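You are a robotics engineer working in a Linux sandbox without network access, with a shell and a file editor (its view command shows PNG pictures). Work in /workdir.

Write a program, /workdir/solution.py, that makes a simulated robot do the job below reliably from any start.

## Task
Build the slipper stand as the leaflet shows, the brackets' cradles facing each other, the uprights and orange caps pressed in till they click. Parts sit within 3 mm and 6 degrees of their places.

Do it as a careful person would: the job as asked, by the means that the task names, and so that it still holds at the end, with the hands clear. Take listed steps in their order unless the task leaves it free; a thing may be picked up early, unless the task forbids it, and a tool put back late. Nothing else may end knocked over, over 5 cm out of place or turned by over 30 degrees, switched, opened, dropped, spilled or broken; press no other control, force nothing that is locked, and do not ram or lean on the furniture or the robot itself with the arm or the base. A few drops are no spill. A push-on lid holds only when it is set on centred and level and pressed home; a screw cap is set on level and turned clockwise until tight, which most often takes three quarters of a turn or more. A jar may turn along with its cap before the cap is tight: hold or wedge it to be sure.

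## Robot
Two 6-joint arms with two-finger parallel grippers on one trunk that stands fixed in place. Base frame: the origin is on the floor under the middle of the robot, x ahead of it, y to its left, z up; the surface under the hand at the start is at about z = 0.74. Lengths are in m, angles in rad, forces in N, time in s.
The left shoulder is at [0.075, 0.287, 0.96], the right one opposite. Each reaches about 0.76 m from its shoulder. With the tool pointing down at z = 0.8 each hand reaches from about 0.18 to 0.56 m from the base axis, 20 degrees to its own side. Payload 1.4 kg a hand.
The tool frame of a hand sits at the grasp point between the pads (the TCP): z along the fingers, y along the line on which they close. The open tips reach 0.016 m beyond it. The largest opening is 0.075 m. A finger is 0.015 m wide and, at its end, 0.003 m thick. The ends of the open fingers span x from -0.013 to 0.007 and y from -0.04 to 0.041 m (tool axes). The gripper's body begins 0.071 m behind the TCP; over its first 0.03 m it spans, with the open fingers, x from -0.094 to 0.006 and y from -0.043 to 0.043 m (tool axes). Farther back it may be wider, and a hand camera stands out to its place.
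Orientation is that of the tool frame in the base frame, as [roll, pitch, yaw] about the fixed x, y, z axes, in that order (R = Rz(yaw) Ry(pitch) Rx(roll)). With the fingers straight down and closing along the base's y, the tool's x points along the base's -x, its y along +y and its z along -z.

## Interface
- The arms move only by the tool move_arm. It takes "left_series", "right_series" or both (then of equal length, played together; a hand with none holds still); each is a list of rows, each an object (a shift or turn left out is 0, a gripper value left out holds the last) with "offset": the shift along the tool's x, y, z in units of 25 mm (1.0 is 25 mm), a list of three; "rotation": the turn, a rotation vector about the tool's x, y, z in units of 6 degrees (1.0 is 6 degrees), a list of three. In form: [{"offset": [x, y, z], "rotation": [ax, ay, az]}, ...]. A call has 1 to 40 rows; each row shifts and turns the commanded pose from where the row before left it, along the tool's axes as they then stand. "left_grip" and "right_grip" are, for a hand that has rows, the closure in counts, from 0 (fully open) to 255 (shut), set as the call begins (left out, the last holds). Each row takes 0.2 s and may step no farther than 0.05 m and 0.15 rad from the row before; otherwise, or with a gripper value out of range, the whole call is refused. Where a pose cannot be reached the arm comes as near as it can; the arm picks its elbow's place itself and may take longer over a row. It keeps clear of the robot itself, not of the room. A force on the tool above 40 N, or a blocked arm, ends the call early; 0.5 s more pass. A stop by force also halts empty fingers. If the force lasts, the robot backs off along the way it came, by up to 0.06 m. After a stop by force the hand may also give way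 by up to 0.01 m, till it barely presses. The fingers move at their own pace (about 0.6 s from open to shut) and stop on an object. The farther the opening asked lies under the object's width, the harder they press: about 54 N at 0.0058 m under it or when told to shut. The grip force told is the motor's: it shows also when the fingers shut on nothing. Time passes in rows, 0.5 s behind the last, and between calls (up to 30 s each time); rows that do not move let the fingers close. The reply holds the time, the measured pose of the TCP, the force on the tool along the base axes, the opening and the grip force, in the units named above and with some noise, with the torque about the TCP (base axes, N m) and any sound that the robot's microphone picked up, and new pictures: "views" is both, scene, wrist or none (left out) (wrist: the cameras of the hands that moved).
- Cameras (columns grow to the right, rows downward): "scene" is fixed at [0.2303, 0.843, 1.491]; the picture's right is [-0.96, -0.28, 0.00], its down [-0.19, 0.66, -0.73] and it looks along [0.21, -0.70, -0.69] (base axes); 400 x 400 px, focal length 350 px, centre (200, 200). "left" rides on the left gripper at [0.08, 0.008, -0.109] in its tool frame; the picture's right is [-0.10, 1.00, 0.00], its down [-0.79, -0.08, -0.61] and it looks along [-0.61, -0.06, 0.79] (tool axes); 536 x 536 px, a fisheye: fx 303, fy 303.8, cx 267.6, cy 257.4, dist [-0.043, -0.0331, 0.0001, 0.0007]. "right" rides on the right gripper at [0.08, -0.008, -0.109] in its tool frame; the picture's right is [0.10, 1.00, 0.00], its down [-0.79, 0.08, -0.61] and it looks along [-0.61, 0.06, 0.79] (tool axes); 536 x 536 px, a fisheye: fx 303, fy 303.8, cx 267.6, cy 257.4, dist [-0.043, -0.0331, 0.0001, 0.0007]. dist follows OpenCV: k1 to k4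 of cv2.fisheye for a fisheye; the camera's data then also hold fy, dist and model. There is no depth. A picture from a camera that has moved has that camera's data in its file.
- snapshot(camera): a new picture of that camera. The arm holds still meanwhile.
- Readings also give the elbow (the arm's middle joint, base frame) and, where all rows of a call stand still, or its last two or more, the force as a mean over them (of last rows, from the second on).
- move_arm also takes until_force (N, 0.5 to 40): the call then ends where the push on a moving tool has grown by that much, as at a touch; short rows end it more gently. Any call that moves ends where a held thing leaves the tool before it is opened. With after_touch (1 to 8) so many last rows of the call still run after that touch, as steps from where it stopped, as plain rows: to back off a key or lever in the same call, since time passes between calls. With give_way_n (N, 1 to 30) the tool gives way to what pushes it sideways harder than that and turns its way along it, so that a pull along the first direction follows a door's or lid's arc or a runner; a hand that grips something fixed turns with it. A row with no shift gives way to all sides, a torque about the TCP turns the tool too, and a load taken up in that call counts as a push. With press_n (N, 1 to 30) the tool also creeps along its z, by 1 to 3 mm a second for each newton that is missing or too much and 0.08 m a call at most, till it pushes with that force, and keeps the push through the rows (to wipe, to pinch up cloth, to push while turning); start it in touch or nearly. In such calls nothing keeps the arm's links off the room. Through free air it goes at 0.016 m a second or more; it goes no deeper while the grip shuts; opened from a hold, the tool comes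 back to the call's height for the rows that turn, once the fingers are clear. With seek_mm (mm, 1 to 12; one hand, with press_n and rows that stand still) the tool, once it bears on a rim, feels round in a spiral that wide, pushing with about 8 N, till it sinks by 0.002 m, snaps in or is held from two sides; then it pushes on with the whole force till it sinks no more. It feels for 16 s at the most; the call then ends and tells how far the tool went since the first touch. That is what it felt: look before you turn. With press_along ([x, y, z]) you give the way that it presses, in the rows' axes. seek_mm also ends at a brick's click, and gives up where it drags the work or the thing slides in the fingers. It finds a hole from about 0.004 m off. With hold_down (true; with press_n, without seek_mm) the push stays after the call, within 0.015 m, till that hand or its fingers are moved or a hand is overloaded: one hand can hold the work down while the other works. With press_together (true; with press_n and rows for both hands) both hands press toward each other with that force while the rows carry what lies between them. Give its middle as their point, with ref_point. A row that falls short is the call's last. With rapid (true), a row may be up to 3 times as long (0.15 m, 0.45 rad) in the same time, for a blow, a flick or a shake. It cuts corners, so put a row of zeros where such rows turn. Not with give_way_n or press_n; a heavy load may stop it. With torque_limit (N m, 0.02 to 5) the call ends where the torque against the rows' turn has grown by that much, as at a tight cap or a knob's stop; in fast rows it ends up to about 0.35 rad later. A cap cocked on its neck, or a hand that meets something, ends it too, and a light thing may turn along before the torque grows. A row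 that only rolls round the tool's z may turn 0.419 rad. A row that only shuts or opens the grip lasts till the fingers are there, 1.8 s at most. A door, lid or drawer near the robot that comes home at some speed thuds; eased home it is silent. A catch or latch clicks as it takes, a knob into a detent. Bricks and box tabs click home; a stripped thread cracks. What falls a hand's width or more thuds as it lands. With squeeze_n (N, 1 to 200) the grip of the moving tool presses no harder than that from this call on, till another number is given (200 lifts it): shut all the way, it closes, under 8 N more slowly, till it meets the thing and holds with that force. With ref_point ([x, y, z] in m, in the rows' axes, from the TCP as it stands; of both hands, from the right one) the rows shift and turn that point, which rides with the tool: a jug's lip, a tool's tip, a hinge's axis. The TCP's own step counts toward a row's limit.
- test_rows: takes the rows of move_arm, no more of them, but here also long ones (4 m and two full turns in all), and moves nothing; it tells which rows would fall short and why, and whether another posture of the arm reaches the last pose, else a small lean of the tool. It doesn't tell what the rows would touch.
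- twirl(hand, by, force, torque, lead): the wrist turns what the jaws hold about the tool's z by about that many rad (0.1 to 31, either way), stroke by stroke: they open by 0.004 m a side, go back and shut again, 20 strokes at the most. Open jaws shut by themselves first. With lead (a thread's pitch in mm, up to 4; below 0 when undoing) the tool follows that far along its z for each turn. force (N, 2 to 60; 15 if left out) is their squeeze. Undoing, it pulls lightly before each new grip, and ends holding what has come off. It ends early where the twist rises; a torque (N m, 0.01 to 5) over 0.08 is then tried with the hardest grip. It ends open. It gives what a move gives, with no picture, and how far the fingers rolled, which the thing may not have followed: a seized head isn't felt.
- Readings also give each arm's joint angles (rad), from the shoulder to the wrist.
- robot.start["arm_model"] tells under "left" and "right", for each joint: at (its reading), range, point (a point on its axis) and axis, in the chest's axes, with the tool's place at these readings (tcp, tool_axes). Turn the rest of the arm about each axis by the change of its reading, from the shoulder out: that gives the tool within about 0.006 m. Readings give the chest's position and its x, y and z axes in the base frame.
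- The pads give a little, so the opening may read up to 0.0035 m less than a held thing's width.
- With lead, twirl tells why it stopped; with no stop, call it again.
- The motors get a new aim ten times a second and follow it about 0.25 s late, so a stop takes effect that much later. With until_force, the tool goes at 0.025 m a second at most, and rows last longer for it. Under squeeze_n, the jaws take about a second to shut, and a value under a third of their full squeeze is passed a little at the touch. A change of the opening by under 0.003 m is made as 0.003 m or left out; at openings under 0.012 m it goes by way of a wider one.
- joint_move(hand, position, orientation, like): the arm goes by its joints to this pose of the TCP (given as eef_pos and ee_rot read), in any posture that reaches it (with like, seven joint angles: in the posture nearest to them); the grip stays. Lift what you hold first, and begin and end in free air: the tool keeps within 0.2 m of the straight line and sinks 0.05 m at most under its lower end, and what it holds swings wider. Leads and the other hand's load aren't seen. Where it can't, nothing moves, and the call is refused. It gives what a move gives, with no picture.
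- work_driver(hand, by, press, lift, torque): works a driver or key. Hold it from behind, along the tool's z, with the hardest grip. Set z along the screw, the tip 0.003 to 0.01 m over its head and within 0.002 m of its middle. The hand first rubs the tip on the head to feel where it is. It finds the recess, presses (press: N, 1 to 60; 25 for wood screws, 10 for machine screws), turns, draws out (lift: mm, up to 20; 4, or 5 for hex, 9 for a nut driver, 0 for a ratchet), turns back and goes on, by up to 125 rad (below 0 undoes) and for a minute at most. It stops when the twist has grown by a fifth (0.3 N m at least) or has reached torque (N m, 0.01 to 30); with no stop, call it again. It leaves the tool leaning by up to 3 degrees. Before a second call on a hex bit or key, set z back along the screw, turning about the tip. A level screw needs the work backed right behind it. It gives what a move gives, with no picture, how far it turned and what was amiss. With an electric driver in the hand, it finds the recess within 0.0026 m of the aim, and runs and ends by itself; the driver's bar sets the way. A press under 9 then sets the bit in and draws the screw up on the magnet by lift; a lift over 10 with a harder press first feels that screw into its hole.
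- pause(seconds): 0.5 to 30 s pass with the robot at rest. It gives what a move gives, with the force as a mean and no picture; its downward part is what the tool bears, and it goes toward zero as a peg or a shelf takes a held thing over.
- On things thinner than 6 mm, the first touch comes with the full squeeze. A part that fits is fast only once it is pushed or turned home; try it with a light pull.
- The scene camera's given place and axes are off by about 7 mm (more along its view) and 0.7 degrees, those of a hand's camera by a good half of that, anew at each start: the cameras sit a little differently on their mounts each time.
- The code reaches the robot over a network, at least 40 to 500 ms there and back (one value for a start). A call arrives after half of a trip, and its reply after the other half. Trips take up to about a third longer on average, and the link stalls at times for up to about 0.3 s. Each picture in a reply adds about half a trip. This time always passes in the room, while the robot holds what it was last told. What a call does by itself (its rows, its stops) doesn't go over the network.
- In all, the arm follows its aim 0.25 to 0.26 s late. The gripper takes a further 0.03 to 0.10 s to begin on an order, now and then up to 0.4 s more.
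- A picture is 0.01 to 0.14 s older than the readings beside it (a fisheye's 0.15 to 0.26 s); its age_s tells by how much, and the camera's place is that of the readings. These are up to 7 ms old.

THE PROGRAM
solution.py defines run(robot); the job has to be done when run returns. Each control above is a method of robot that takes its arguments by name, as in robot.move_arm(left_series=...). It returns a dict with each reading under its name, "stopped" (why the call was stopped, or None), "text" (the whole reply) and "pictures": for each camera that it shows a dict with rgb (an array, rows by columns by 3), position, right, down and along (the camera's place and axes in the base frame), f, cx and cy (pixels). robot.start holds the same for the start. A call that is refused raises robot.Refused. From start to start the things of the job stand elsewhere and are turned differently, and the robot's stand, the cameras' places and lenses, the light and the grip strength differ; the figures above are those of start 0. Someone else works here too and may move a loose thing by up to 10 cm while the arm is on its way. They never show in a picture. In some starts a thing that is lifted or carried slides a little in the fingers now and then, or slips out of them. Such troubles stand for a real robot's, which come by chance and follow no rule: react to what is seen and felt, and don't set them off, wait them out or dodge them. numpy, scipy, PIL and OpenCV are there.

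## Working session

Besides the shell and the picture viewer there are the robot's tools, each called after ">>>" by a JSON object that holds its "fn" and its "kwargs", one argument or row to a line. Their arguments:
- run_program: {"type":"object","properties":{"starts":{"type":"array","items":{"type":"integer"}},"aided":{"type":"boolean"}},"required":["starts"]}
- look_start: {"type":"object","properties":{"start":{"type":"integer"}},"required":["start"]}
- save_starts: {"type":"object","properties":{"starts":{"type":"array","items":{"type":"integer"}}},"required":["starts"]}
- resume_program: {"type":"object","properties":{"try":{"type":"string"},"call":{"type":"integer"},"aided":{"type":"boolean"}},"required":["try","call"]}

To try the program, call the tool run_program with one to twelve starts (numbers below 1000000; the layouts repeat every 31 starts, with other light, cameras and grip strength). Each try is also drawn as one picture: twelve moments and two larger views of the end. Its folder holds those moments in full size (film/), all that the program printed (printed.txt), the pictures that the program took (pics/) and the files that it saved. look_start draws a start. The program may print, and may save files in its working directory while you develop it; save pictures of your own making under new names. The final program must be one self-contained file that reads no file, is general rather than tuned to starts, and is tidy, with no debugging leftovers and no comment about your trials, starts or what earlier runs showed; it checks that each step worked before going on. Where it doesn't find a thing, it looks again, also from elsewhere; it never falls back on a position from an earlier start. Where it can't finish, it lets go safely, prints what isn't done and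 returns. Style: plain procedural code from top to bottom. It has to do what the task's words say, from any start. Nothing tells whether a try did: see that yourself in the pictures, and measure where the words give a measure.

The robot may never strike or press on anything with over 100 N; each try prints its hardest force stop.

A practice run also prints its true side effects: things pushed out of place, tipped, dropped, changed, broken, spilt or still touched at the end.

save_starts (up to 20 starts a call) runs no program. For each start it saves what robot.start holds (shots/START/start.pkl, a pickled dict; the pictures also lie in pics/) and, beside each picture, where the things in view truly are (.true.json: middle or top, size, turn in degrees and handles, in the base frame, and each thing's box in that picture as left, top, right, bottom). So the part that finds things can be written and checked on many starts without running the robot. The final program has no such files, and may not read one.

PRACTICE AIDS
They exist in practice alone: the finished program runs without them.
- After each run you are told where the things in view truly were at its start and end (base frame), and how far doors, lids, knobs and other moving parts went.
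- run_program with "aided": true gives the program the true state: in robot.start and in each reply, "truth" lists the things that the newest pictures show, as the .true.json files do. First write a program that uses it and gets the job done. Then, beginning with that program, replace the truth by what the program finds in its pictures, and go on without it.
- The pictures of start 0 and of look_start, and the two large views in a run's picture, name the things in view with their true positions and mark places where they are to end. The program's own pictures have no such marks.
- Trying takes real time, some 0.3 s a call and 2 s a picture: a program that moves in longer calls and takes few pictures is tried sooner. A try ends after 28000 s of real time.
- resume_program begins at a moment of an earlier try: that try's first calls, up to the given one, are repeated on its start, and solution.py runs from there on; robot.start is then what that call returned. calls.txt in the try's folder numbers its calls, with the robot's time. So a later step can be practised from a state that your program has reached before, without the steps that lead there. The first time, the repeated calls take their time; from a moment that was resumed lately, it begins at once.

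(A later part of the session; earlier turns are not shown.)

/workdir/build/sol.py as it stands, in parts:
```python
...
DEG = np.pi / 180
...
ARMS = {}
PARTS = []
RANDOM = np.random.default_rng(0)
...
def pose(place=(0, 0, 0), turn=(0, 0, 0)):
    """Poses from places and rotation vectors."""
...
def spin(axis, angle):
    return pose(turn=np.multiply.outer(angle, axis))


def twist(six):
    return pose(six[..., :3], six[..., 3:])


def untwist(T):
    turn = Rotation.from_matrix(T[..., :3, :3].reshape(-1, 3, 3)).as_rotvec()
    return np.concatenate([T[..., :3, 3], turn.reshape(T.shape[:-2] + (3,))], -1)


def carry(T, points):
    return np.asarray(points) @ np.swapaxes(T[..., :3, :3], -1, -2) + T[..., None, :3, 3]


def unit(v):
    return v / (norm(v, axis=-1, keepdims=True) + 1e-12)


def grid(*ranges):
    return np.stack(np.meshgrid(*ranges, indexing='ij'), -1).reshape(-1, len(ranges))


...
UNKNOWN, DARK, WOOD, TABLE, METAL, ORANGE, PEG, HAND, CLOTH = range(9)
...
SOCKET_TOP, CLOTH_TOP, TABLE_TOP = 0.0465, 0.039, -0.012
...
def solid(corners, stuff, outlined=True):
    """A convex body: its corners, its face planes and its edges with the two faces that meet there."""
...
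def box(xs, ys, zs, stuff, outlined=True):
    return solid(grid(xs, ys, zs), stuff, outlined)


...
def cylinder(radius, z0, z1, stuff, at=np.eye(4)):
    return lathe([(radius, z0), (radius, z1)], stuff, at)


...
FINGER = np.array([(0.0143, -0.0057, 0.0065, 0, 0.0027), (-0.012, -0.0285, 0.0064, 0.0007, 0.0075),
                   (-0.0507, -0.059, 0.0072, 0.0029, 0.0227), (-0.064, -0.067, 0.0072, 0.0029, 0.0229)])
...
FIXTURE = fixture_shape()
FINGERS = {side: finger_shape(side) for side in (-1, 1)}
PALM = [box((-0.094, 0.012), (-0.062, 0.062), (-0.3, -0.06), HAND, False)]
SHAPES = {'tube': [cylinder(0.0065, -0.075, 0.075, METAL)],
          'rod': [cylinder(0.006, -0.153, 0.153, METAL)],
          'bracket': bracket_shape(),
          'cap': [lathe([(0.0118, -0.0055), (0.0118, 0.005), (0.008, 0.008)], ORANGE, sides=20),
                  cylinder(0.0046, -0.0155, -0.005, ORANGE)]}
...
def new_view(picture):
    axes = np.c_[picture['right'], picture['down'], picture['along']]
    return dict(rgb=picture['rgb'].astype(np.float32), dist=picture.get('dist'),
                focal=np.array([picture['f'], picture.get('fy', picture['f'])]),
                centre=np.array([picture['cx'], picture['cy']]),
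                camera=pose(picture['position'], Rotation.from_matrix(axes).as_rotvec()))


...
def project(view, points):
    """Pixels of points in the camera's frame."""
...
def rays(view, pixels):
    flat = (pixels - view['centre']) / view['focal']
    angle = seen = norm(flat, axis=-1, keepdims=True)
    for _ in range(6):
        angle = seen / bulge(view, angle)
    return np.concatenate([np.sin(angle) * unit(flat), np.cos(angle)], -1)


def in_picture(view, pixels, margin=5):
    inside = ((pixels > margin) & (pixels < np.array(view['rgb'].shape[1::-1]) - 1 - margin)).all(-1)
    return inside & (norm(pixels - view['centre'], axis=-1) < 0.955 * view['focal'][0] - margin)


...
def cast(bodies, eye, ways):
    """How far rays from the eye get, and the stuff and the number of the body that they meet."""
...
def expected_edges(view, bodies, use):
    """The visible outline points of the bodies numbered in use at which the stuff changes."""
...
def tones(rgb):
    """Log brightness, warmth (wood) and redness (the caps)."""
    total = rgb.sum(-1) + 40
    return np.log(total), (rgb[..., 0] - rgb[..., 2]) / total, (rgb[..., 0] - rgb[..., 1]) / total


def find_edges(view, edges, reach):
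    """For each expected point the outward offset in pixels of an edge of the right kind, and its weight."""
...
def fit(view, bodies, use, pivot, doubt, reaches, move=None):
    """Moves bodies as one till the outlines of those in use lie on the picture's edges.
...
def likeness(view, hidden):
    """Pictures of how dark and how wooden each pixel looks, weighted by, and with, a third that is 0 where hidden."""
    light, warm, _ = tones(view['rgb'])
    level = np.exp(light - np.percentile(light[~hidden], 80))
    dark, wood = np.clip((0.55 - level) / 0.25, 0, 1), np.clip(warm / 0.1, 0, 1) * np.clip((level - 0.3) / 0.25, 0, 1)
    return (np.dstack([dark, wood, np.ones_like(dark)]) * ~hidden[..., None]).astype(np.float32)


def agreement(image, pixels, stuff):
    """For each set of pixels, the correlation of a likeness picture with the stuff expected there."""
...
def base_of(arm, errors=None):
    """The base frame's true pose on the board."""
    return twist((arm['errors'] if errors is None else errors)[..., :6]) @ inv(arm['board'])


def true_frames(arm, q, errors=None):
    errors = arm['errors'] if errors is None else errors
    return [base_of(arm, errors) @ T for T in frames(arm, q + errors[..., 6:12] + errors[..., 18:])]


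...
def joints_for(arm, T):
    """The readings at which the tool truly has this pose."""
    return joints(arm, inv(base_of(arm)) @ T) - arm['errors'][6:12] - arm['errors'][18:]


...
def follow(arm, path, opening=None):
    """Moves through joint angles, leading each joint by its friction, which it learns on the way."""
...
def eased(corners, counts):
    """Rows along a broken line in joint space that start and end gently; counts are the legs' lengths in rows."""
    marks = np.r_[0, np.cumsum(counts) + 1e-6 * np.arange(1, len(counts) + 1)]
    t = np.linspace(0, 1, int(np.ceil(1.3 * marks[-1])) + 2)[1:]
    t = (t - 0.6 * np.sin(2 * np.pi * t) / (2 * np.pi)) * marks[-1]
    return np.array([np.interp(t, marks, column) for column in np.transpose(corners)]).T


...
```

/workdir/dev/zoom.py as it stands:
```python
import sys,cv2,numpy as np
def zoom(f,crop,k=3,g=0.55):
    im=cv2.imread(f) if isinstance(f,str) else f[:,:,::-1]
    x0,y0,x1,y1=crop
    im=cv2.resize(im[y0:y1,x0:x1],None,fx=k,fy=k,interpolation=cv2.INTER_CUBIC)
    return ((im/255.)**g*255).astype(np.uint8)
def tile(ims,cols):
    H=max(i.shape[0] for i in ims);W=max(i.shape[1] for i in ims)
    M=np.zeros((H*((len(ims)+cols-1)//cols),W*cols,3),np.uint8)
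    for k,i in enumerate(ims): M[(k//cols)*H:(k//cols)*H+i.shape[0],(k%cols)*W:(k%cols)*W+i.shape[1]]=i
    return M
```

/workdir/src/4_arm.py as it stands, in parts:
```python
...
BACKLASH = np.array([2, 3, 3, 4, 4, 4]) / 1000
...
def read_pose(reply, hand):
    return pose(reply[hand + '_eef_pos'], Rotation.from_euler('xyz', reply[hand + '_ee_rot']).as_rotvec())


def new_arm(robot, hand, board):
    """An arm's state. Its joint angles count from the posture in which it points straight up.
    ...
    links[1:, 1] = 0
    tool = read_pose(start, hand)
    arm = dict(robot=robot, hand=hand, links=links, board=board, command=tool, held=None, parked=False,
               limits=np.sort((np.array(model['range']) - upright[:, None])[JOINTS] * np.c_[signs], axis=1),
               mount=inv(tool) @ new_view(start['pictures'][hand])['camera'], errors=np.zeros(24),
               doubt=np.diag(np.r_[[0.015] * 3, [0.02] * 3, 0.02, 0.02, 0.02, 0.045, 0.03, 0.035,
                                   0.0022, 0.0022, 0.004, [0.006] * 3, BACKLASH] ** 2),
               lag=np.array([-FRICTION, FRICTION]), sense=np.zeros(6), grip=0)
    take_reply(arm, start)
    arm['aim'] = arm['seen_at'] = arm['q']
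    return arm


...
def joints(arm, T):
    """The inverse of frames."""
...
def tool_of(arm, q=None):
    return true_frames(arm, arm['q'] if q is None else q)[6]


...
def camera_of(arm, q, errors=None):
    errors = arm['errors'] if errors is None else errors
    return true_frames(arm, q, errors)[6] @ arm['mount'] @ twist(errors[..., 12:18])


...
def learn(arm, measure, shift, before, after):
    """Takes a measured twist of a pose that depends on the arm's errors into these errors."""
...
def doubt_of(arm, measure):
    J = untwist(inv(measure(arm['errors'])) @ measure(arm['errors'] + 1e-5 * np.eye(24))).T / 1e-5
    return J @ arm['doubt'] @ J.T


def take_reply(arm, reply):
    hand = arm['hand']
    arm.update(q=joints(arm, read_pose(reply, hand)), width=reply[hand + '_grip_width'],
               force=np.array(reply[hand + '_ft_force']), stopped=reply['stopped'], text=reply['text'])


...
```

```bash
cd /workdir/src
python - <<'E'
import re
s=open('4_arm.py').read()
s=s.replace("""    take_reply(arm, start)
    arm['aim'] = arm['seen_at'] = arm['q']
    return arm
""","""    arm['q'] = arm['aim'] = joints(arm, tool)
    take_reply(arm, start)
    return arm
""")
s=s.replace("""    hand = arm['hand']
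    arm.update(q=joints(arm, read_pose(reply, hand)), width=reply[hand + '_grip_width'],
               force=np.array(reply[hand + '_ft_force']), stopped=reply['stopped'], text=reply['text'])
""","""    \"\"\"Notes the readings. What was known of the backlash fades as the arm moves.\"\"\"
    hand = arm['hand']
    q = joints(arm, read_pose(reply, hand))
    kept = np.r_[np.ones(18), np.full(6, np.exp(-norm(q - arm['q']) / 0.4))]
    arm.update(q=q, errors=arm['errors'] * kept, width=reply[hand + '_grip_width'], stopped=reply['stopped'],
               doubt=arm['doubt'] * np.outer(kept, kept) + np.diag(np.pad(BACKLASH, (18, 0)) ** 2 * (1 - kept ** 2)),
               force=np.array(reply[hand + '_ft_force']), text=reply['text'])
""")
open('4_arm.py','w').write(s)
E
cat > 5_look.py <<'E'
# ---------------------------------------------------------------- looking

def find_board(view):
    """The board's pose in the base frame, from the scene camera."""
    light, _, _ = tones(view['rgb'])
    image = likeness(view, np.zeros(light.shape, bool))
    best = np.array([0.45, 0.06, 0])
    for step, counts, blur in ((0.02, (9, 12, 3), 3), (0.005, (4, 4, 4), 1.5)):
        eye = carry(inv(pose((best[0], best[1], 0.752), Z * best[2])), [view['camera'][:3, 3]])[0]
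        ways = unit(grid(np.arange(-0.2, 0.22, 0.018), np.arange(-0.48, 0.5, 0.018), [0]) - eye)
        depth, stuff, _ = cast([(FIXTURE, np.eye(4))], eye, ways)
        tries = best + step * (1, 1, 3) * np.ones(3)[0] * 0 if False else best + grid(
            *(np.arange(-n, n + 1) for n in counts)) * (step, step, 3 * step)
        boards = pose(tries * (1, 1, 0) + 0.752 * Z, tries * Z)
        pixels = project(view, carry(inv(view['camera']) @ boards, eye + np.minimum(depth, 1.5)[:, None] * ways))
        scores = agreement(cv2.GaussianBlur(image, (0, 0), blur), pixels, stuff)
        best = tries[scores.argmax()]
    return boards[scores.argmax()], scores.max()


def place_of(part):
    return part['pose'] if part['arm'] is None else tool_of(part['arm']) @ part['hold']


def hand_bodies(arm):
    T = tool_of(arm)
    return [(FINGERS[side], T @ pose(Y * side * arm['width'] / 2)) for side in (-1, 1)] + [(PALM, T)]


def bodies_seen_by(arm):
    """The fixture, the parts in their order (lost ones have no shape) and the hand."""
    parts = [([], np.eye(4)) if p['pose'] is None else (SHAPES[p['kind']], place_of(p)) for p in PARTS]
    return [(FIXTURE, np.eye(4))] + parts + hand_bodies(arm)


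def measure_mount(arm, view):
    """Learns from the outlines of the fingers how the camera sits on the hand."""
    def mount(errors):
        return twist(errors[..., 12:18])

    view['camera'], doubt = camera_of(arm, arm['q']), doubt_of(arm, mount)
    reaches = (20, 14, 10, 6, 4, 3) if doubt[2, 2] > 0.002 ** 2 else (6, 4, 3)
    shift, after, count, share = fit(view, hand_bodies(arm), [0, 1], view['camera'], doubt, reaches, [0, 1, 2])
    if count * share > 60:
        learn(arm, mount, untwist(inv(twist(shift))), doubt, after)
    return count * share


def turn_to_match(view, bodies, own, span):
    """The turn of the camera, up to span, with which the picture agrees best with the bodies."""
    pixels = grid(np.arange(4, 536, 7.), np.arange(4, 536, 7.))
    ways, camera = rays(view, pixels), view['camera']
    hidden = (cast(own, camera[:3, 3], ways @ camera[:3, :3].T)[1] > 0) | ~in_picture(view, pixels)
    hidden = cv2.dilate(hidden.reshape(76, 76).T.astype(np.uint8), np.ones((3, 3), np.uint8))
    image = likeness(view, cv2.resize(hidden, view['rgb'].shape[1::-1], interpolation=cv2.INTER_NEAREST) > 0)
    stuff = cast(bodies, camera[:3, 3], ways @ camera[:3, :3].T)[1]
    ways, stuff = (a[(stuff != UNKNOWN) & in_picture(view, pixels)] for a in (ways, stuff))
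    best = np.zeros(3)
    for step, count, blur in ((2 * DEG, int(span / DEG / 2) + 1, 4), (0.7 * DEG, 2, 2)):
        tries = best + step * grid(*[np.arange(-count, count + 1)] * 3)
        scores = agreement(cv2.GaussianBlur(image, (0, 0), blur), project(view, carry(pose(turn=tries), ways)), stuff)
        best = tries[scores.argmax()]
    return -best


def locate(arm, view):
    """Finds from the fixture and the finished parts where the camera truly is. Tells whether that worked."""
    def camera(errors):
        return camera_of(arm, arm['q'], errors)

    view['camera'], doubt, bodies = camera(arm['errors']), doubt_of(arm, camera), bodies_seen_by(arm)
    world = [0] + [k for k, p in enumerate(PARTS, 1) if p['arm'] is None]
    known = [0] + [k for k in world[1:] if PARTS[k - 1]['done'] and PARTS[k - 1]['kind'] in ('tube', 'bracket')]
    blur = np.sqrt(np.trace(doubt[3:, 3:]) + np.trace(doubt[:3, :3]) / 0.2 ** 2)
    for search in ((True,) if blur > 2 * DEG else (False, True)):
        first = np.eye(4)
        if search:
            own = [b for k, b in enumerate(bodies) if k not in world]
            first = pose(turn=turn_to_match(view, [bodies[k] for k in world], own, min(2 * blur + 2 * DEG, 9 * DEG)))
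        turned = view['camera'] @ first
        moved = [(s, T if k in world else turned @ inv(view['camera']) @ T) for k, (s, T) in enumerate(bodies)]
        reaches = (14, 10, 7, 4, 2.5, 2.5) if search else (7, 4, 2.5, 2.5)
        shift, after, count, share = fit(dict(view, camera=turned), moved, known, turned, doubt, reaches, world)
        view['match'] = count, share
        if share > 0.45 and count * share > 40:
            learn(arm, camera, untwist(first @ inv(twist(shift))), doubt, after)
            view['camera'] = camera(arm['errors'])
            return True
    return False


def look(arm):
    view = new_view(arm['robot'].snapshot(camera=arm['hand'])['pictures'][arm['hand']])
    arm['q'] = joints(arm, view['camera'] @ inv(arm['mount']))
    view['sure'] = locate(arm, view)
    return view


E
python - <<'E'
s=open('5_look.py').read()
s=s.replace("""        tries = best + step * (1, 1, 3) * np.ones(3)[0] * 0 if False else best + grid(
            *(np.arange(-n, n + 1) for n in counts)) * (step, step, 3 * step)
""","""        tries = best + grid(*(np.arange(-n, n + 1) for n in counts)) * (step, step, 3 * step)
""").replace("""    light, _, _ = tones(view['rgb'])
    image = likeness(view, np.zeros(light.shape, bool))
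""","""    image = likeness(view, np.zeros(view['rgb'].shape[:2], bool))
""")
open('5_look.py','w').write(s)
E
cd ..; cat src/*.py > build/sol.py; cat > dev/util.py <<'E'
import sys,pickle,types,time,json,glob; sys.path.insert(0,'/workdir/build'); sys.path.insert(0,'/workdir/dev')
import sol
from sol import *
from zoom import zoom,tile
np.set_printoptions(precision=1,suppress=True,linewidth=200)
def truth(s):
    D={}
    for f in glob.glob(f'/workdir/shots/{s}/pics/*.true.json'):
        j=json.load(open(f)); L=j if isinstance(j,list) else j.get('things',j)
        for t in L: D[t['name'],tuple(t['centre'])]=t
    L=list(D.values())
    r=min((t for t in L if t['name']=='shelf rod'),key=lambda t:t['centre'][1])
    return np.array(r['centre'])-[0,0.221,0.016],L
def overlay(view,bodies,use=None,k=2,g=0.7,found=True):
    im=cv2.resize(view['rgb'][:,:,::-1].astype(np.uint8),None,fx=k,fy=k,interpolation=cv2.INTER_CUBIC)
    im=((im/255.)**g*255).astype(np.uint8)
    E=expected_edges(view,bodies,use if use is not None else list(range(len(bodies))))
    off,w=find_edges(view,E,2.5)
    for u,o,ww in zip(E['pixels'],off,w):
        cv2.circle(im,tuple((((u+0.5)*k-0.5)*16).astype(int)),int(16*0.45*k),(0,255,0) if ww>0 and abs(o)<1 else (255,0,255),-1,cv2.LINE_AA,4)
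    return im
def six(T): return untwist(T)*np.r_[[1000]*3,[1/DEG]*3]
E
cat > dev/u2.py <<'E'
from util import *
for s in range(31):
    st=pickle.load(open(f'/workdir/shots/{s}/start.pkl','rb')); robot=types.SimpleNamespace(start=st); b,L=truth(s)
    t=time.time(); B,sc=find_board(new_view(st['pictures']['scene'])); out=f'{s} {six(inv(pose(b))@B)[[0,1,5]]} {sc:.2f} {time.time()-t:.1f}s'
    for h in ('left','right'):
        a=new_arm(robot,h,B); v=new_view(st['pictures'][h]); t=time.time(); n=measure_mount(a,v); ok=locate(a,v)
        out+=f' | {n:.0f} {a["errors"][12:15]*1000} {ok} {v["match"][0]} {v["match"][1]:.2f} {time.time()-t:.1f}s'
    print(out)
E
cd dev; python u2.py
```

```text
0 [ 5. -5.  0.] 0.82 1.0s | 95 [-0.8  1.2  3.2] True 531 0.85 0.7s | 107 [-2.5 -0.5 -2.1] True 399 0.54 0.6s
1 [ 5. -5.  0.] 0.61 0.9s | 118 [ 0.8 -0.8 -4. ] True 319 0.78 0.6s | 102 [-0.2  1.8 -2. ] True 337 0.52 0.7s
2 [ 5. 10.  0.] 0.56 1.0s | 107 [ 3.  -2.3  0.3] True 317 0.87 0.7s | 121 [ 1.2 -1.3 -0.4] True 386 0.57 0.6s
3 [ 5. 15.  0.] 0.78 0.9s | 118 [-0.6  1.3 -2. ] True 249 0.56 0.6s | 96 [1.7 0.1 1.1] True 420 0.67 0.6s
4 [-15.   -5.    0.9] 0.84 0.9s | 110 [1.6 0.4 2.5] True 217 0.77 0.5s | 117 [ 5.1 -0.1 -2.6] True 265 0.70 0.3s
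5 [-10.  -15.    0.9] 0.58 0.9s | 112 [-3.  -1.  -8.9] True 263 0.60 0.5s | 140 [-0.8  1.3 10.7] True 278 0.64 0.6s
6 [-10. -10.   0.] 0.68 0.8s | 129 [-4. -1.  2.] True 505 0.73 0.8s | 121 [1.9 1.1 2.2] True 220 0.68 0.4s
7 [-15.  -25.    0.9] 0.64 0.8s | 123 [0.2 0.9 4.1] True 300 0.78 0.7s | 112 [ 2.7  1.  -3.5] True 391 0.74 0.7s
8 [ 0. -5.  0.] 0.78 0.9s | 117 [ 0.2 -1.2  0.6] True 480 0.91 0.8s | 128 [0.9 3.2 3.4] True 467 0.67 0.7s
9 [ 0.  20.   2.6] 0.52 0.9s | 93 [ 2.6  0.7 -2.3] True 495 0.91 0.8s | 118 [ 0.3 -0.5  6.4] True 477 0.71 0.7s
10 [0. 0. 0.] 0.50 0.8s | 105 [-1.3  2.  -6. ] True 333 0.75 0.6s | 131 [-2.3 -1.2  3.3] True 212 0.74 0.3s
11 [-15.    0.    0.9] 0.69 0.8s | 107 [ 1.  -0.1  0. ] True 522 0.74 0.8s | 91 [-1.6 -2.2 -4.3] True 382 0.69 0.6s
12 [  0.  -15.    1.7] 0.65 0.8s | 105 [-2.1  1.5 -0.3] True 275 0.87 0.6s | 104 [ 1.6  2.1 -1.5] True 383 0.65 0.6s
13 [ 5. -0.  0.] 0.87 0.8s | 110 [-7.5  0.9 -0.4] True 281 0.69 0.5s | 126 [ 1.1 -4.5 -3.3] True 219 0.74 0.3s
14 [-15.   -5.    0.9] 0.41 0.9s | 109 [-2.1 -0.4 -4.1] True 254 0.69 0.5s | 127 [2.9 1.9 3.6] True 219 0.74 0.3s
15 [ -20.  -130.    13.8] 0.37 0.9s | 111 [-3.2 -2.1 -4.9] False 457 0.13 0.6s | 127 [-1.1  0.1 -3.6] False 274 0.18 0.4s
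16 [-10.  -5.   0.] 0.55 0.9s | 134 [-1.9  2.1  6.8] True 381 0.93 0.8s | 120 [1.6 0.3 5.7] True 358 0.63 0.8s
17 [-10.  -0.   0.] 0.48 0.9s | 104 [ 4.1 -2.6 -2.7] True 415 0.92 0.9s | 123 [ 3.4 -2.  -0.7] True 384 0.58 0.7s
18 [10.  15.  -1.7] 0.54 0.8s | 104 [-0.8 -2.1 -5.3] True 241 0.65 0.5s | 121 [0.1 1.9 1.7] True 180 0.69 0.3s
19 [-20.  150.    0.9] 0.40 0.9s | 70 [-3.5  2.8 -5. ] False 487 0.26 0.8s | 122 [ 0.8 -4.3  3.2] False 462 0.21 0.6s
20 [ 0. 20.  0.] 0.60 0.9s | 103 [ 3.  -0.6  1.1] True 270 0.67 0.6s | 138 [-1.4 -1.3  4.3] True 440 0.66 0.7s
21 [ 10.  260.    1.7] 0.31 0.9s | 69 [-0.5  6.1 -4.9] False 446 0.31 0.6s | 101 [ 0.7  2.5 -1.9] False 331 0.27 0.4s
22 [20.  5.  0.] 0.86 0.9s | 114 [ 0.5  0.5 10.9] True 224 0.67 0.5s | 121 [-0.1  0.5 -3.5] True 196 0.71 0.3s
23 [  0.  180.    0.9] 0.40 0.9s | 102 [ 1.3  2.3 -2.3] False 292 0.26 0.7s | 124 [ 1.2 -1.2  3.6] False 208 0.20 0.2s
24 [  0.  160.    0.9] 0.35 0.9s | 121 [ 0.1 -3.9 -1.4] False 357 0.30 0.7s | 116 [ 2.5 -1.1  6.3] False 365 0.12 0.5s
25 [  5.  -10.   -0.9] 0.77 0.9s | 125 [1.5 1.2 9.6] True 473 0.93 0.9s | 106 [-1.5  2.3 -4.4] True 480 0.69 0.8s
26 [ 15. -15.   0.] 0.76 0.8s | 98 [-0.4 -3.   1. ] True 459 0.73 0.6s | 119 [ 0.9 -1.7  3.6] True 263 0.69 0.4s
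27 [  5.  -20.    1.7] 0.64 0.9s | 119 [-1.  -1.5 -0.8] True 606 0.93 0.9s | 96 [ 0.2  0.1 -2.3] True 515 0.74 0.8s
28 [-30.  -0.   0.] 0.87 1.0s | 109 [ 2.2 -1.3  3.1] True 230 0.63 0.5s | 118 [ -2.6   0.7 -16.6] True 199 0.74 0.3s
29 [25.  15.   0.9] 0.34 0.9s | 131 [-0.8  1.5  6.6] True 329 0.70 0.7s | 128 [2.2 2.5 2.2] False 227 0.26 0.3s
30 [-5. 20.  0.] 0.67 0.8s | 93 [0.1 3.9 4.5] True 431 0.74 0.9s | 112 [ 1.4 -4.6 -0.5] True 286 0.64 0.4s
```

```bash
cd /workdir/src
cat > 6_plan.py <<'E'
# ---------------------------------------------------------------- room to move

def beads(a, b, radius, spacing):
    """Balls (x, y, z, radius) along a line."""
    points = np.linspace(a, b, int(np.ceil(norm(np.subtract(b, a)) / spacing)) + 1)
    return np.c_[points, np.broadcast_to(radius, len(points))]


def finger_balls():
    rows = []
    for z in (0.013, 0.008, 0.002, -0.005, -0.013, -0.023, -0.034, -0.046, -0.058):
        x0, x1, inner, outer = (np.interp(-z, -FINGER[:, 0], column) for column in FINGER.T[1:])
        thick, thin = (outer - inner) / 2, (min(outer, 0.006) - inner) / 2
        row = beads((x1 - thick, inner + thick, z), (x0 + thin, inner + thin, z), 0, 0.005 + 0.7 * thick)
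        row[:, 3] = np.linspace(thick, thin, len(row)) * 1.15
        rows.append(row)
    return np.vstack(rows)


FINGER_BALLS = finger_balls()
LINK_BALLS = {2: beads((-0.06, 0, 0.08), (-0.06, 0, 0.245), 0.046, 0.04),
              3: np.array([(-0.058, 0, 0.074, 0.046)]),
              6: np.vstack([np.c_[grid(np.linspace(-0.08, -0.008, 5), np.linspace(-0.034, 0.034, 5), [-0.082]),
                                  np.full(25, 0.02)],
                            beads((-0.044, 0, -0.115), (-0.044, 0, -0.19), 0.036, 0.025),
                            beads((-0.005, 0, -0.122), (0.06, 0, -0.12), 0.012, 0.014), [(0.088, 0, -0.119, 0.026)]])}
PART_BALLS = {'tube': beads(-0.0685 * Z, 0.0685 * Z, 0.007, 0.01),
              'rod': beads(-0.147 * Z, 0.147 * Z, 0.0065, 0.012),
              'cap': np.array([(0, 0, 0, 0.012), (0, 0, -0.011, 0.005)]),
              'bracket': np.vstack([beads((-0.095, 0, z), (0.095, 0, z), 0.013, 0.016) for z in (0.01, 0.028)])}
LEAFLET = solid([(x, y, z) for x, z in ((0.2, TABLE_TOP), (0.27, 0.26), (0.45, TABLE_TOP)) for y in (-0.33, 0.25)], 0)
ROOM = [box((-1, 1), (-1, 1), (-0.1, TABLE_TOP), 0), LEAFLET, box((-0.05, 0.5), (0.45, 0.9), (TABLE_TOP, 0.09), 0)]
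TRUNK = [cylinder(0.065, 0.7, 1.0, 0, pose((0.06, side * 0.3, 0))) for side in (-1, 1)] + [cylinder(0.06, 0.7, 1.6, 0)]


def moved_balls(T, balls):
    centres = carry(T, balls[:, :3])
    return np.concatenate([centres, np.broadcast_to(balls[:, 3:], centres.shape[:-1] + (1,))], -1)


def hand_balls(opening):
    one = FINGER_BALLS + (0, opening / 2, 0, 0)
    return np.vstack([one, one * (1, -1, 1, 1), LINK_BALLS[6]])


def arm_balls(arm, q, opening, load=None):
    """Balls that fill the forearm, the hand and what it holds."""
    F, hand = true_frames(arm, q), hand_balls(opening)
    if load is not None:
        hand = np.vstack([hand, moved_balls(load['hold'], PART_BALLS[load['kind']])])
    return np.concatenate([moved_balls(F[6], hand)] + [moved_balls(F[k], LINK_BALLS[k]) for k in (2, 3)], -2)


def obstacles(arm, but=None):
    parts = [(SHAPES[p['kind']], p['pose']) for p in PARTS if p['pose'] is not None and p['arm'] is None and p is not but]
    return [(FIXTURE[:1] + FIXTURE[2:] + ROOM, np.eye(4)), (TRUNK, base_of(arm))] + parts


def clearance(balls, bodies, horizon=0.02):
    """For each set of balls, its least gap to the bodies and a measure of how hemmed in it is."""
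    flat = balls.reshape(-1, 4).astype(np.float32)
    low, high = (np.ascontiguousarray((flat[:, :3] + side * (flat[:, 3:] + horizon)).T) for side in (-1, 1))
    least, crowding = np.full(balls[..., 0, 0].size, horizon), np.zeros(balls[..., 0, 0].size)
    for shape, T in bodies:
        for s in shape:
            corners = carry(T, s['corners']).astype(np.float32)
            a, b = corners.min(0), corners.max(0)
            near = np.flatnonzero((low[2] < b[2]) & (low[1] < b[1]) & (high[1] > a[1]))
            near = near[(low[0, near] < b[0]) & (high[0, near] > a[0]) & (high[2, near] > a[2])]
            if len(near):
                planes = (s['planes'] @ inv(T)).astype(np.float32)
                gap = np.full(len(least), horizon, np.float32)
                np.minimum.at(gap, near // balls.shape[-2],
                              (planes[:, :3] @ flat[near, :3].T + planes[:, 3:]).max(0) - flat[near, 3])
                least = np.minimum(least, gap)
                crowding += np.exp(-np.maximum(gap, 0) / 0.004) - np.exp(-horizon / 0.004)
    return least.reshape(balls.shape[:-2]), crowding.reshape(balls.shape[:-2])


def strain(arm, q):
    """How awkward joint angles are; infinite out of range, with a straight elbow or the wrist over the base."""
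    low, high = np.maximum(arm['limits'][:, 0], (-1.7, -0.9, 0.42, -9, -1.3, -9)), arm['limits'][:, 1]
    room = np.minimum(q - low, np.minimum(high, (1.7, 9, 2.85, 9, 1.3, 9)) - q)
    wrist = 0.264 * np.sin(q[..., 1]) + 0.252 * np.sin(q[..., 1] + q[..., 2] - 0.24) + 0.074 * np.sin(q[..., 1:4].sum(-1))
    cost = 2 * np.exp(-np.maximum(room, 0) / 0.12).sum(-1) + 0.4 * q[..., 4] ** 2 + 0.15 * q[..., 5] ** 2
    return np.where((room.min(-1) > 0.07) & (wrist > 0.08), cost + np.exp((0.08 - wrist) / 0.03), np.inf)


def route(arm, goal, opening):
    """Rows of joint angles that lead to the goal with room to spare, or None."""
    start, bodies = arm['q'], obstacles(arm)
    lifts = np.array([(0, -1, 0, 0, 0, 0), (0, 0, -1, 1, 0, 0), (0, -1, 0.6, 0.4, 0, 0), (0, 0, 0, -1, 0, 0)])
    best = (-np.inf, None)
    for size in (0.08, 0.16, 0.25, 0.35, 0.45, 0.55, 0.65, 0.75):
        vias = np.array([start, goal]) + size * (RANDOM.random((14, 2, 4)) * (1, 1, 1, 0.5) @ lifts
                                                 + RANDOM.normal(0, 0.15, (14, 2, 6)))
        vias[::2] += RANDOM.uniform(0, 0.4, (7, 2, 1)) * np.array([goal - start, start - goal])
        vias = np.clip(vias, arm['limits'][:, 0] + 0.08, arm['limits'][:, 1] - 0.08)
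        vias[..., 2] = np.maximum(vias[..., 2], 0.45)
        paths = []
        for corners in [[start, goal]] * (best[1] is None) + [[start, *via, goal] for via in vias]:
            counts = (np.abs(np.diff(corners, axis=0)) * (12, 11, 10, 7, 6, 6)).sum(1) * 1.5
            paths.append(np.vstack([start, eased(corners, counts)]))
        paths.sort(key=len)
        balls = arm_balls(arm, np.vstack(paths), opening, arm['held'])
        cuts = np.cumsum([len(p) for p in paths])[:-1]
        for path, gap, tips in zip(paths, np.split(clearance(balls, bodies, 0.03)[0], cuts),
                                   np.split(balls[:, 0, :3], cuts)):
            wanted = np.min([gap[end] - 0.002 + 0.2 * norm(tips - tips[end], axis=1) for end in (0, -1)], 0)
            spare = (gap - np.minimum(wanted, 0.025)).min()
            if spare > best[0] and gap.min() > min(0.003, gap[0] - 0.001):
                best = (spare, np.vstack([path[2:-1:2], path[-1:]]))
            if best[0] >= 0:
                return best[1]
    return best[1]


def travel(arm, goal, opening=None):
    """Takes the tool to a pose, round whatever is in the way. The other arm gets out of the way first."""
    for other in ARMS.values():
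        if other is not arm and not other['parked']:
            park(other)
    path = route(arm, joints_for(arm, goal), max(arm['width'], opening or 0))
    return path is not None and follow(arm, path, opening)


def park(arm):
    side = 1 if arm['hand'] == 'left' else -1
    path = route(arm, np.array([side * 0.45, -0.3, 1.75, 1.2, 0, 0]), arm['width'])
    arm['parked'] = path is not None and follow(arm, path)


# ---------------------------------------------------------------- grasps

def aimed(yaw, pitch):
    """The tool's turn for fingers that point down, tilted forward by pitch, the camera on the near side."""
    return spin(Z, yaw) @ spin(Y, np.pi - pitch)


def round_grasps(places, depth, step):
    """Grasps of a round part by the place on its axis and the slant (first index) and the side (second)."""
    holds = grid(places, np.arange(-180, 180, step) * DEG)
    return (pose(holds[:, None, :1] * Z) @ aimed(np.arange(0, 360, 10) * DEG, holds[:, 1:]) @ pose(-depth * Z))


def bracket_grasps():
    """Across the width from above, or across the height from either side."""
    x, slant, side = grid(np.linspace(-0.05, 0.05, 5), np.arange(-60, 61, 10) * DEG, (0, np.pi)).T
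    above = pose(np.c_[x, 0 * x - 0.002, 0 * x + 0.014]) @ aimed(side, slant) @ pose(-0.005 * Z)
    beside = [pose(np.c_[x, 0 * x, 0 * x + 0.0155]) @ spin(X, roll) @ aimed(side, slant) @ pose(-0.007 * Z)
              for roll in (-np.pi / 2, np.pi / 2)]
    return np.concatenate([above] + beside)[:, None]


GRASPS = {'tube': round_grasps(np.linspace(-0.06, 0.06, 9), 0.003, 10),
          'rod': round_grasps(np.linspace(-0.06, 0.06, 5), 0.004, 15),
          'cap': round_grasps([0.0], 0.009, 10),
          'bracket': bracket_grasps()}


def thickness(kind, hold):
    """A part's width between the fingers; hold is its pose in the tool's frame."""
    if kind == 'bracket':
        return np.where(np.abs(hold[..., 1, 2]) > 0.7, 0.031, 0.0215)
    return {'tube': 0.013, 'rod': 0.012, 'cap': 0.0236}[kind]


def raised(T, height):
    return pose(height * Z) @ T


def backed(T, distance):
    """A tool pose drawn back, between straight up and along the fingers."""
    return pose(distance * unit(Z - T[..., :3, 2])) @ T


def grasp_costs(arm, part, seat, holds):
    """For each of the holds, the cost of the best grasp of the part in a seat, and that grasp."""
    kind = part['kind']
    grasps = GRASPS[kind][holds]
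    tools = seat['pose'] @ grasps
    stages = np.array([tools, backed(tools, 0.022), backed(tools, 0.05), raised(tools, seat['depth'] + 0.015)])
    q = joints_for(arm, stages)
    focus = carry(inv(tools), [seat['focus']])[..., 0, :]
    in_sight = unit(carry(inv(arm['mount']), focus))[..., 2] > np.cos(42 * DEG)
    cost = strain(arm, q).max(0) + 1.5 * (1 + tools[..., 2, 2]) ** 2 + 12 * norm(focus, axis=-1)
    cost[~in_sight | (tools[..., 2, 2] > 0.2)] = np.inf
    fit_ones = np.isfinite(cost)
    if fit_ones.any():
        opening = np.max(thickness(kind, inv(grasps[fit_ones]))) + 0.016
        bodies = obstacles(arm, part) + [(SHAPES[kind], seat['pose'])]
        for stage in (0, 1, 2):
            fit_ones = np.isfinite(cost)
            gap, crowding = clearance(arm_balls(arm, q[stage][fit_ones], opening), bodies)
            cost[fit_ones] += np.where(gap > 0.0012, (2, 1, 1)[stage] * crowding, np.inf)
    return cost.min(1), grasps[np.arange(len(grasps)), cost.argmin(1)]


E
cd ..; cat src/*.py > build/sol.py; cat > dev/u3.py <<'E'
from util import *
ims=[]
for s in (0,15,21,24):
    st=pickle.load(open(f'/workdir/shots/{s}/start.pkl','rb')); robot=types.SimpleNamespace(start=st); b,L=truth(s)
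    v=new_view(st['pictures']['scene']); k=3
    im=zoom(v['rgb'].astype(np.uint8),(0,0,400,400),k,0.7)
    for h in ('left','right'):
        a=new_arm(robot,h,pose(b)); B=arm_balls(a,a['q'],0.075); P=carry(inv(v['camera'])@pose(b),B[:,:3]); uv=project(v,P)
        for u,r,z in zip(uv,B[:,3],P[:,2]): cv2.circle(im,tuple(((u+.5)*k).astype(int)),int(r/z*v['focal'][0]*k),(0,255,0),1)
    for sd in ROOM[1:]:
        uv=project(v,carry(inv(v['camera'])@pose(b),sd['corners']))
        for e in sd['edges']: cv2.line(im,tuple((uv[e[0]]*k).astype(int)),tuple((uv[e[1]]*k).astype(int)),(0,0,255),1)
    for sd in TRUNK:
        uv=project(v,carry(inv(v['camera']),sd['corners']))
        for e in sd['edges']: cv2.line(im,tuple((uv[e[0]]*k).astype(int)),tuple((uv[e[1]]*k).astype(int)),(255,0,0),1)
    ims.append(cv2.resize(im,(900,900),interpolation=cv2.INTER_AREA))
cv2.imwrite('/workdir/v/m.png',tile(ims,2)); print(len(B))
E
cd dev; python u3.py
```

```text
133
```

View /workdir/v/m.png

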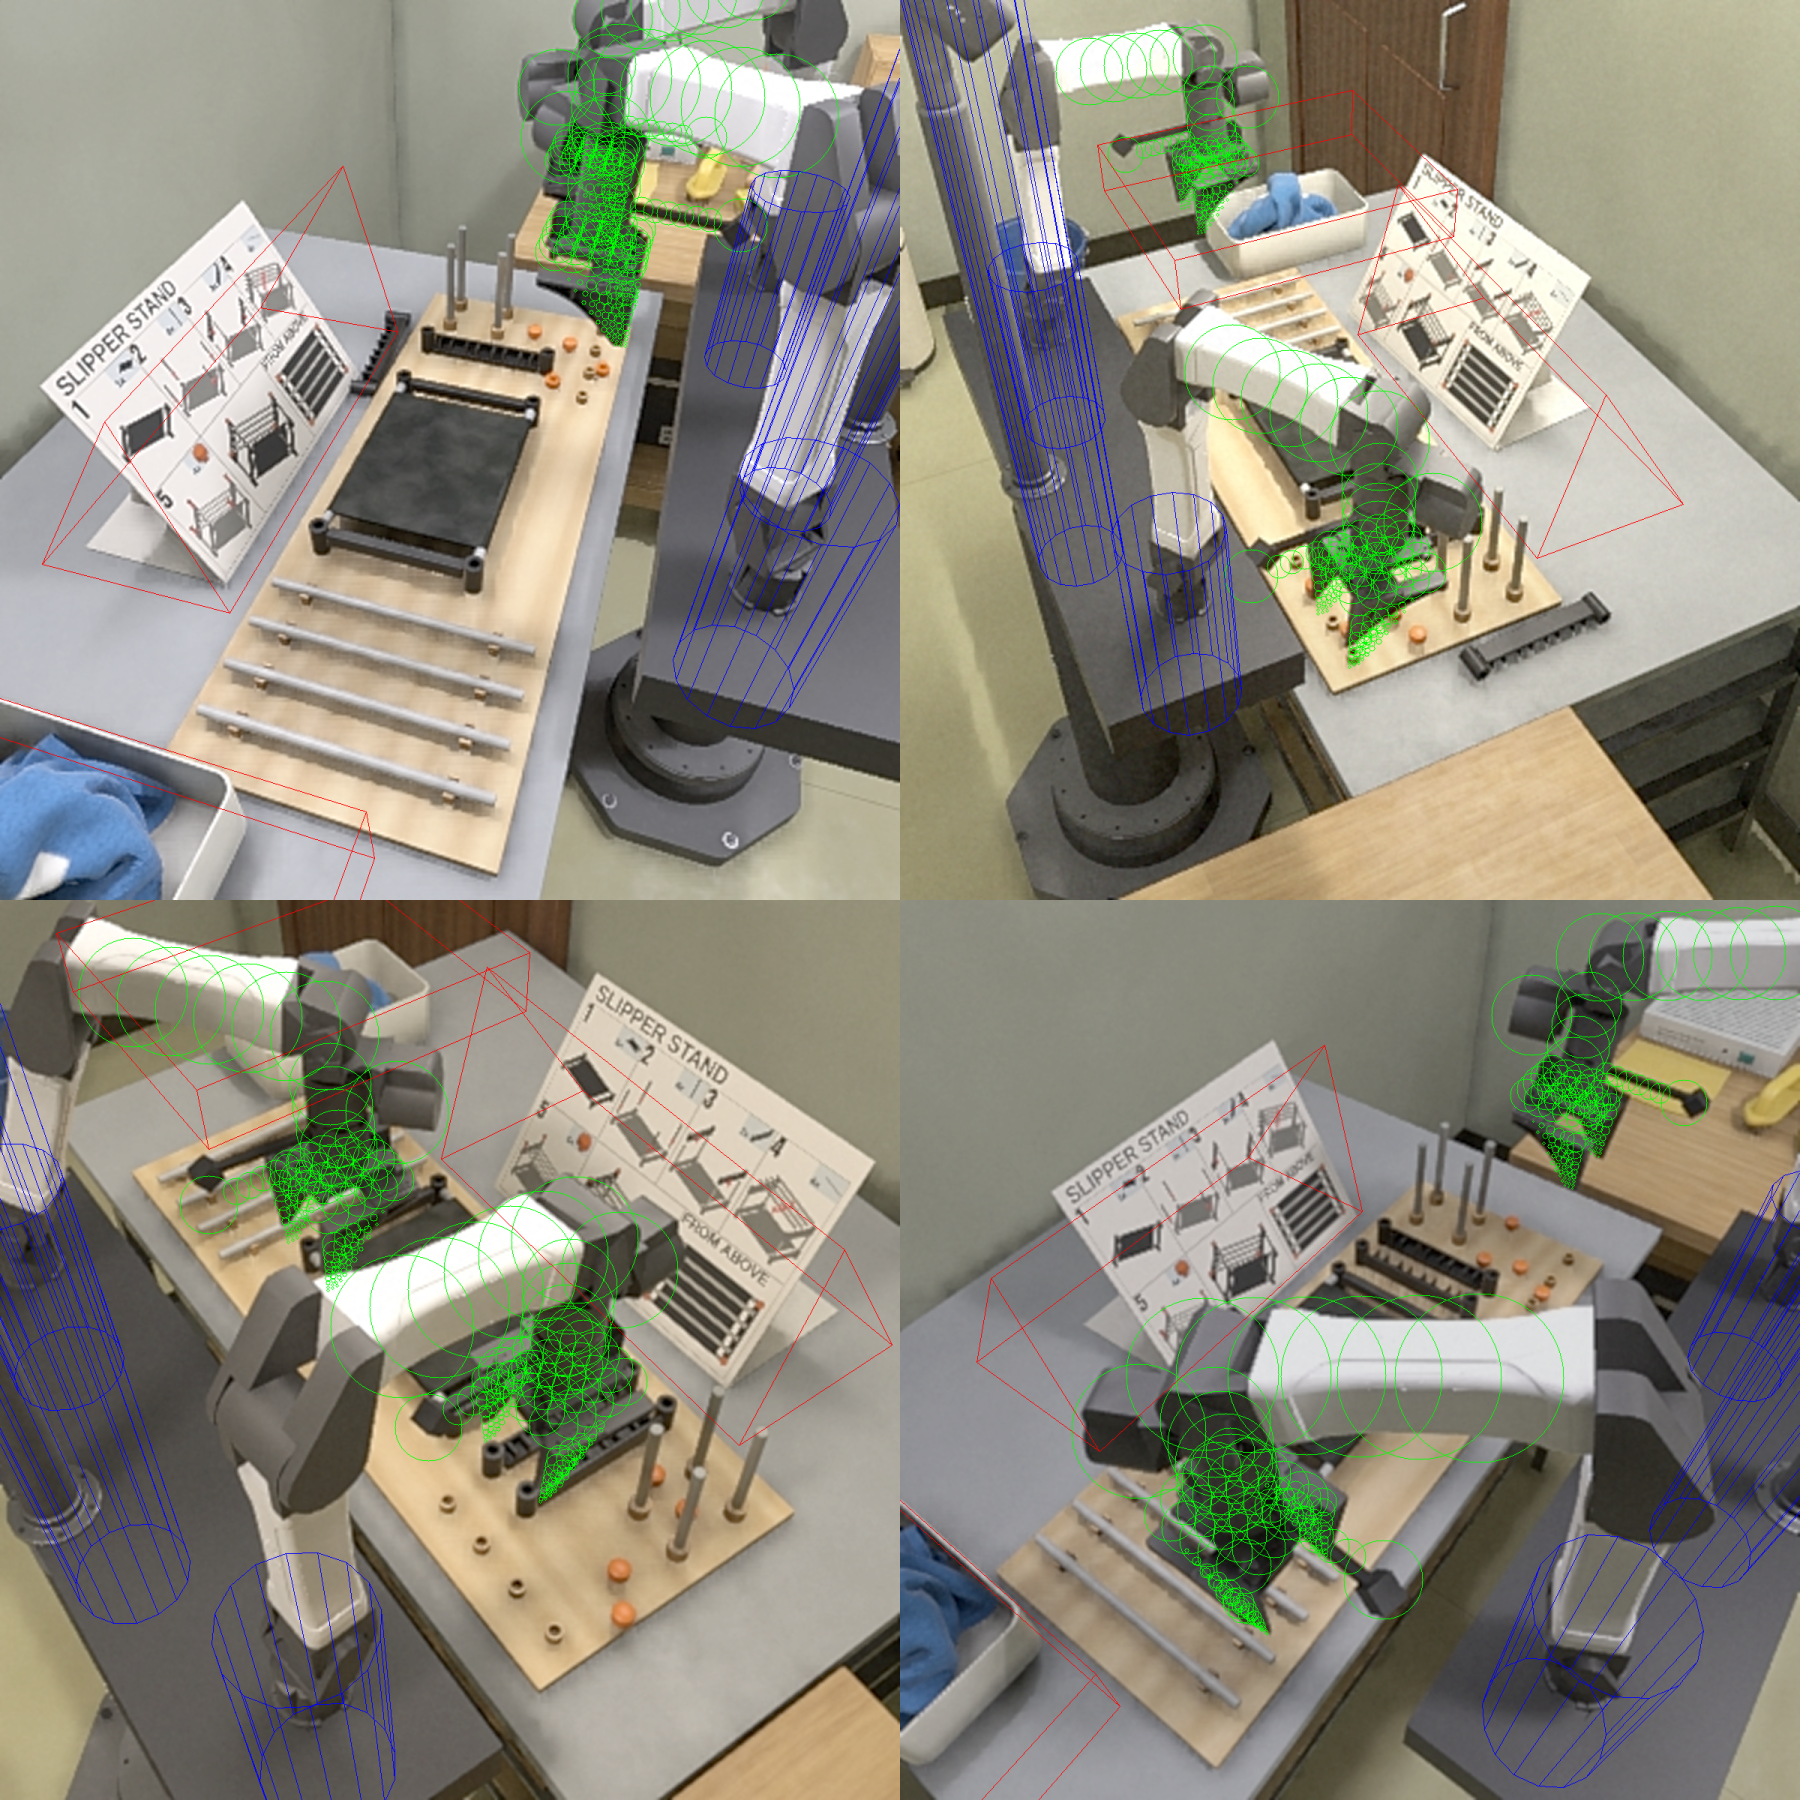

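```bash
cd /workdir/dev; cat > u4.py <<'E'
from util import *
np.set_printoptions(precision=3)
def hit(s,px,z):
    st=pickle.load(open(f'/workdir/shots/{s}/start.pkl','rb')); v=new_view(st['pictures']['scene'])
    d=v['camera'][:3,:3]@np.r_[(np.array(px)/2.25-v['centre'])/v['focal'],1]; o=v['camera'][:3,3]
    return o+d*(z-o[2])/d[2]
for z in (0.87,0.893):
    print(z,hit(15,(403,657),z),hit(15,(108,725),z),hit(21,(503,843),z),hit(24,(505,812),z),hit(0,(640,668),z),hit(0,(703,238),z))
print(hit(15,(403,690),0.84),hit(0,(635,712),0.84))
# leaflet corners
for s,P in ((0,[(222,585),(352,365),(42,387),(245,202)]),(15,[(450,320),(597,445),(522,155),(690,278)]),(21,[(497,280),(722,485),(597,73),(872,260)]),(24,[(290,480),(452,315),(153,288),(373,140)])):
    b,_=truth(s); print(s,[hit(s,p,z)-b for p,z in zip(P,(0.74,0.74,1.005,1.005))])
E
python u4.py
```

```text
0.87 [ 0.164 -0.434  0.87 ] [-0.169 -0.38   0.87 ] [ 0.168 -0.426  0.87 ] [0.166 0.425 0.87 ] [0.176 0.434 0.87 ] [ 0.169 -0.38   0.87 ]
0.893 [ 0.157 -0.451  0.893] [-0.17  -0.398  0.893] [ 0.162 -0.433  0.893] [0.163 0.431 0.893] [0.178 0.449 0.893] [ 0.171 -0.335  0.893]
[ 0.153 -0.456  0.84 ] [0.172 0.46  0.84 ]
0 [array([ 0.228,  0.217, -0.012]), array([ 0.239, -0.224, -0.012]), array([0.367, 0.216, 0.253]), array([ 0.36 , -0.201,  0.253])]
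15 [array([ 0.206,  0.294, -0.012]), array([ 0.271, -0.099, -0.012]), array([0.356, 0.331, 0.253]), array([ 0.406, -0.092,  0.253])]
21 [array([ 0.237,  0.172, -0.012]), array([ 0.243, -0.257, -0.012]), array([0.378, 0.171, 0.253]), array([ 0.396, -0.253,  0.253])]
24 [array([ 0.187,  0.097, -0.012]), array([ 0.21 , -0.313, -0.012]), array([0.342, 0.108, 0.253]), array([ 0.348, -0.307,  0.253])]
```

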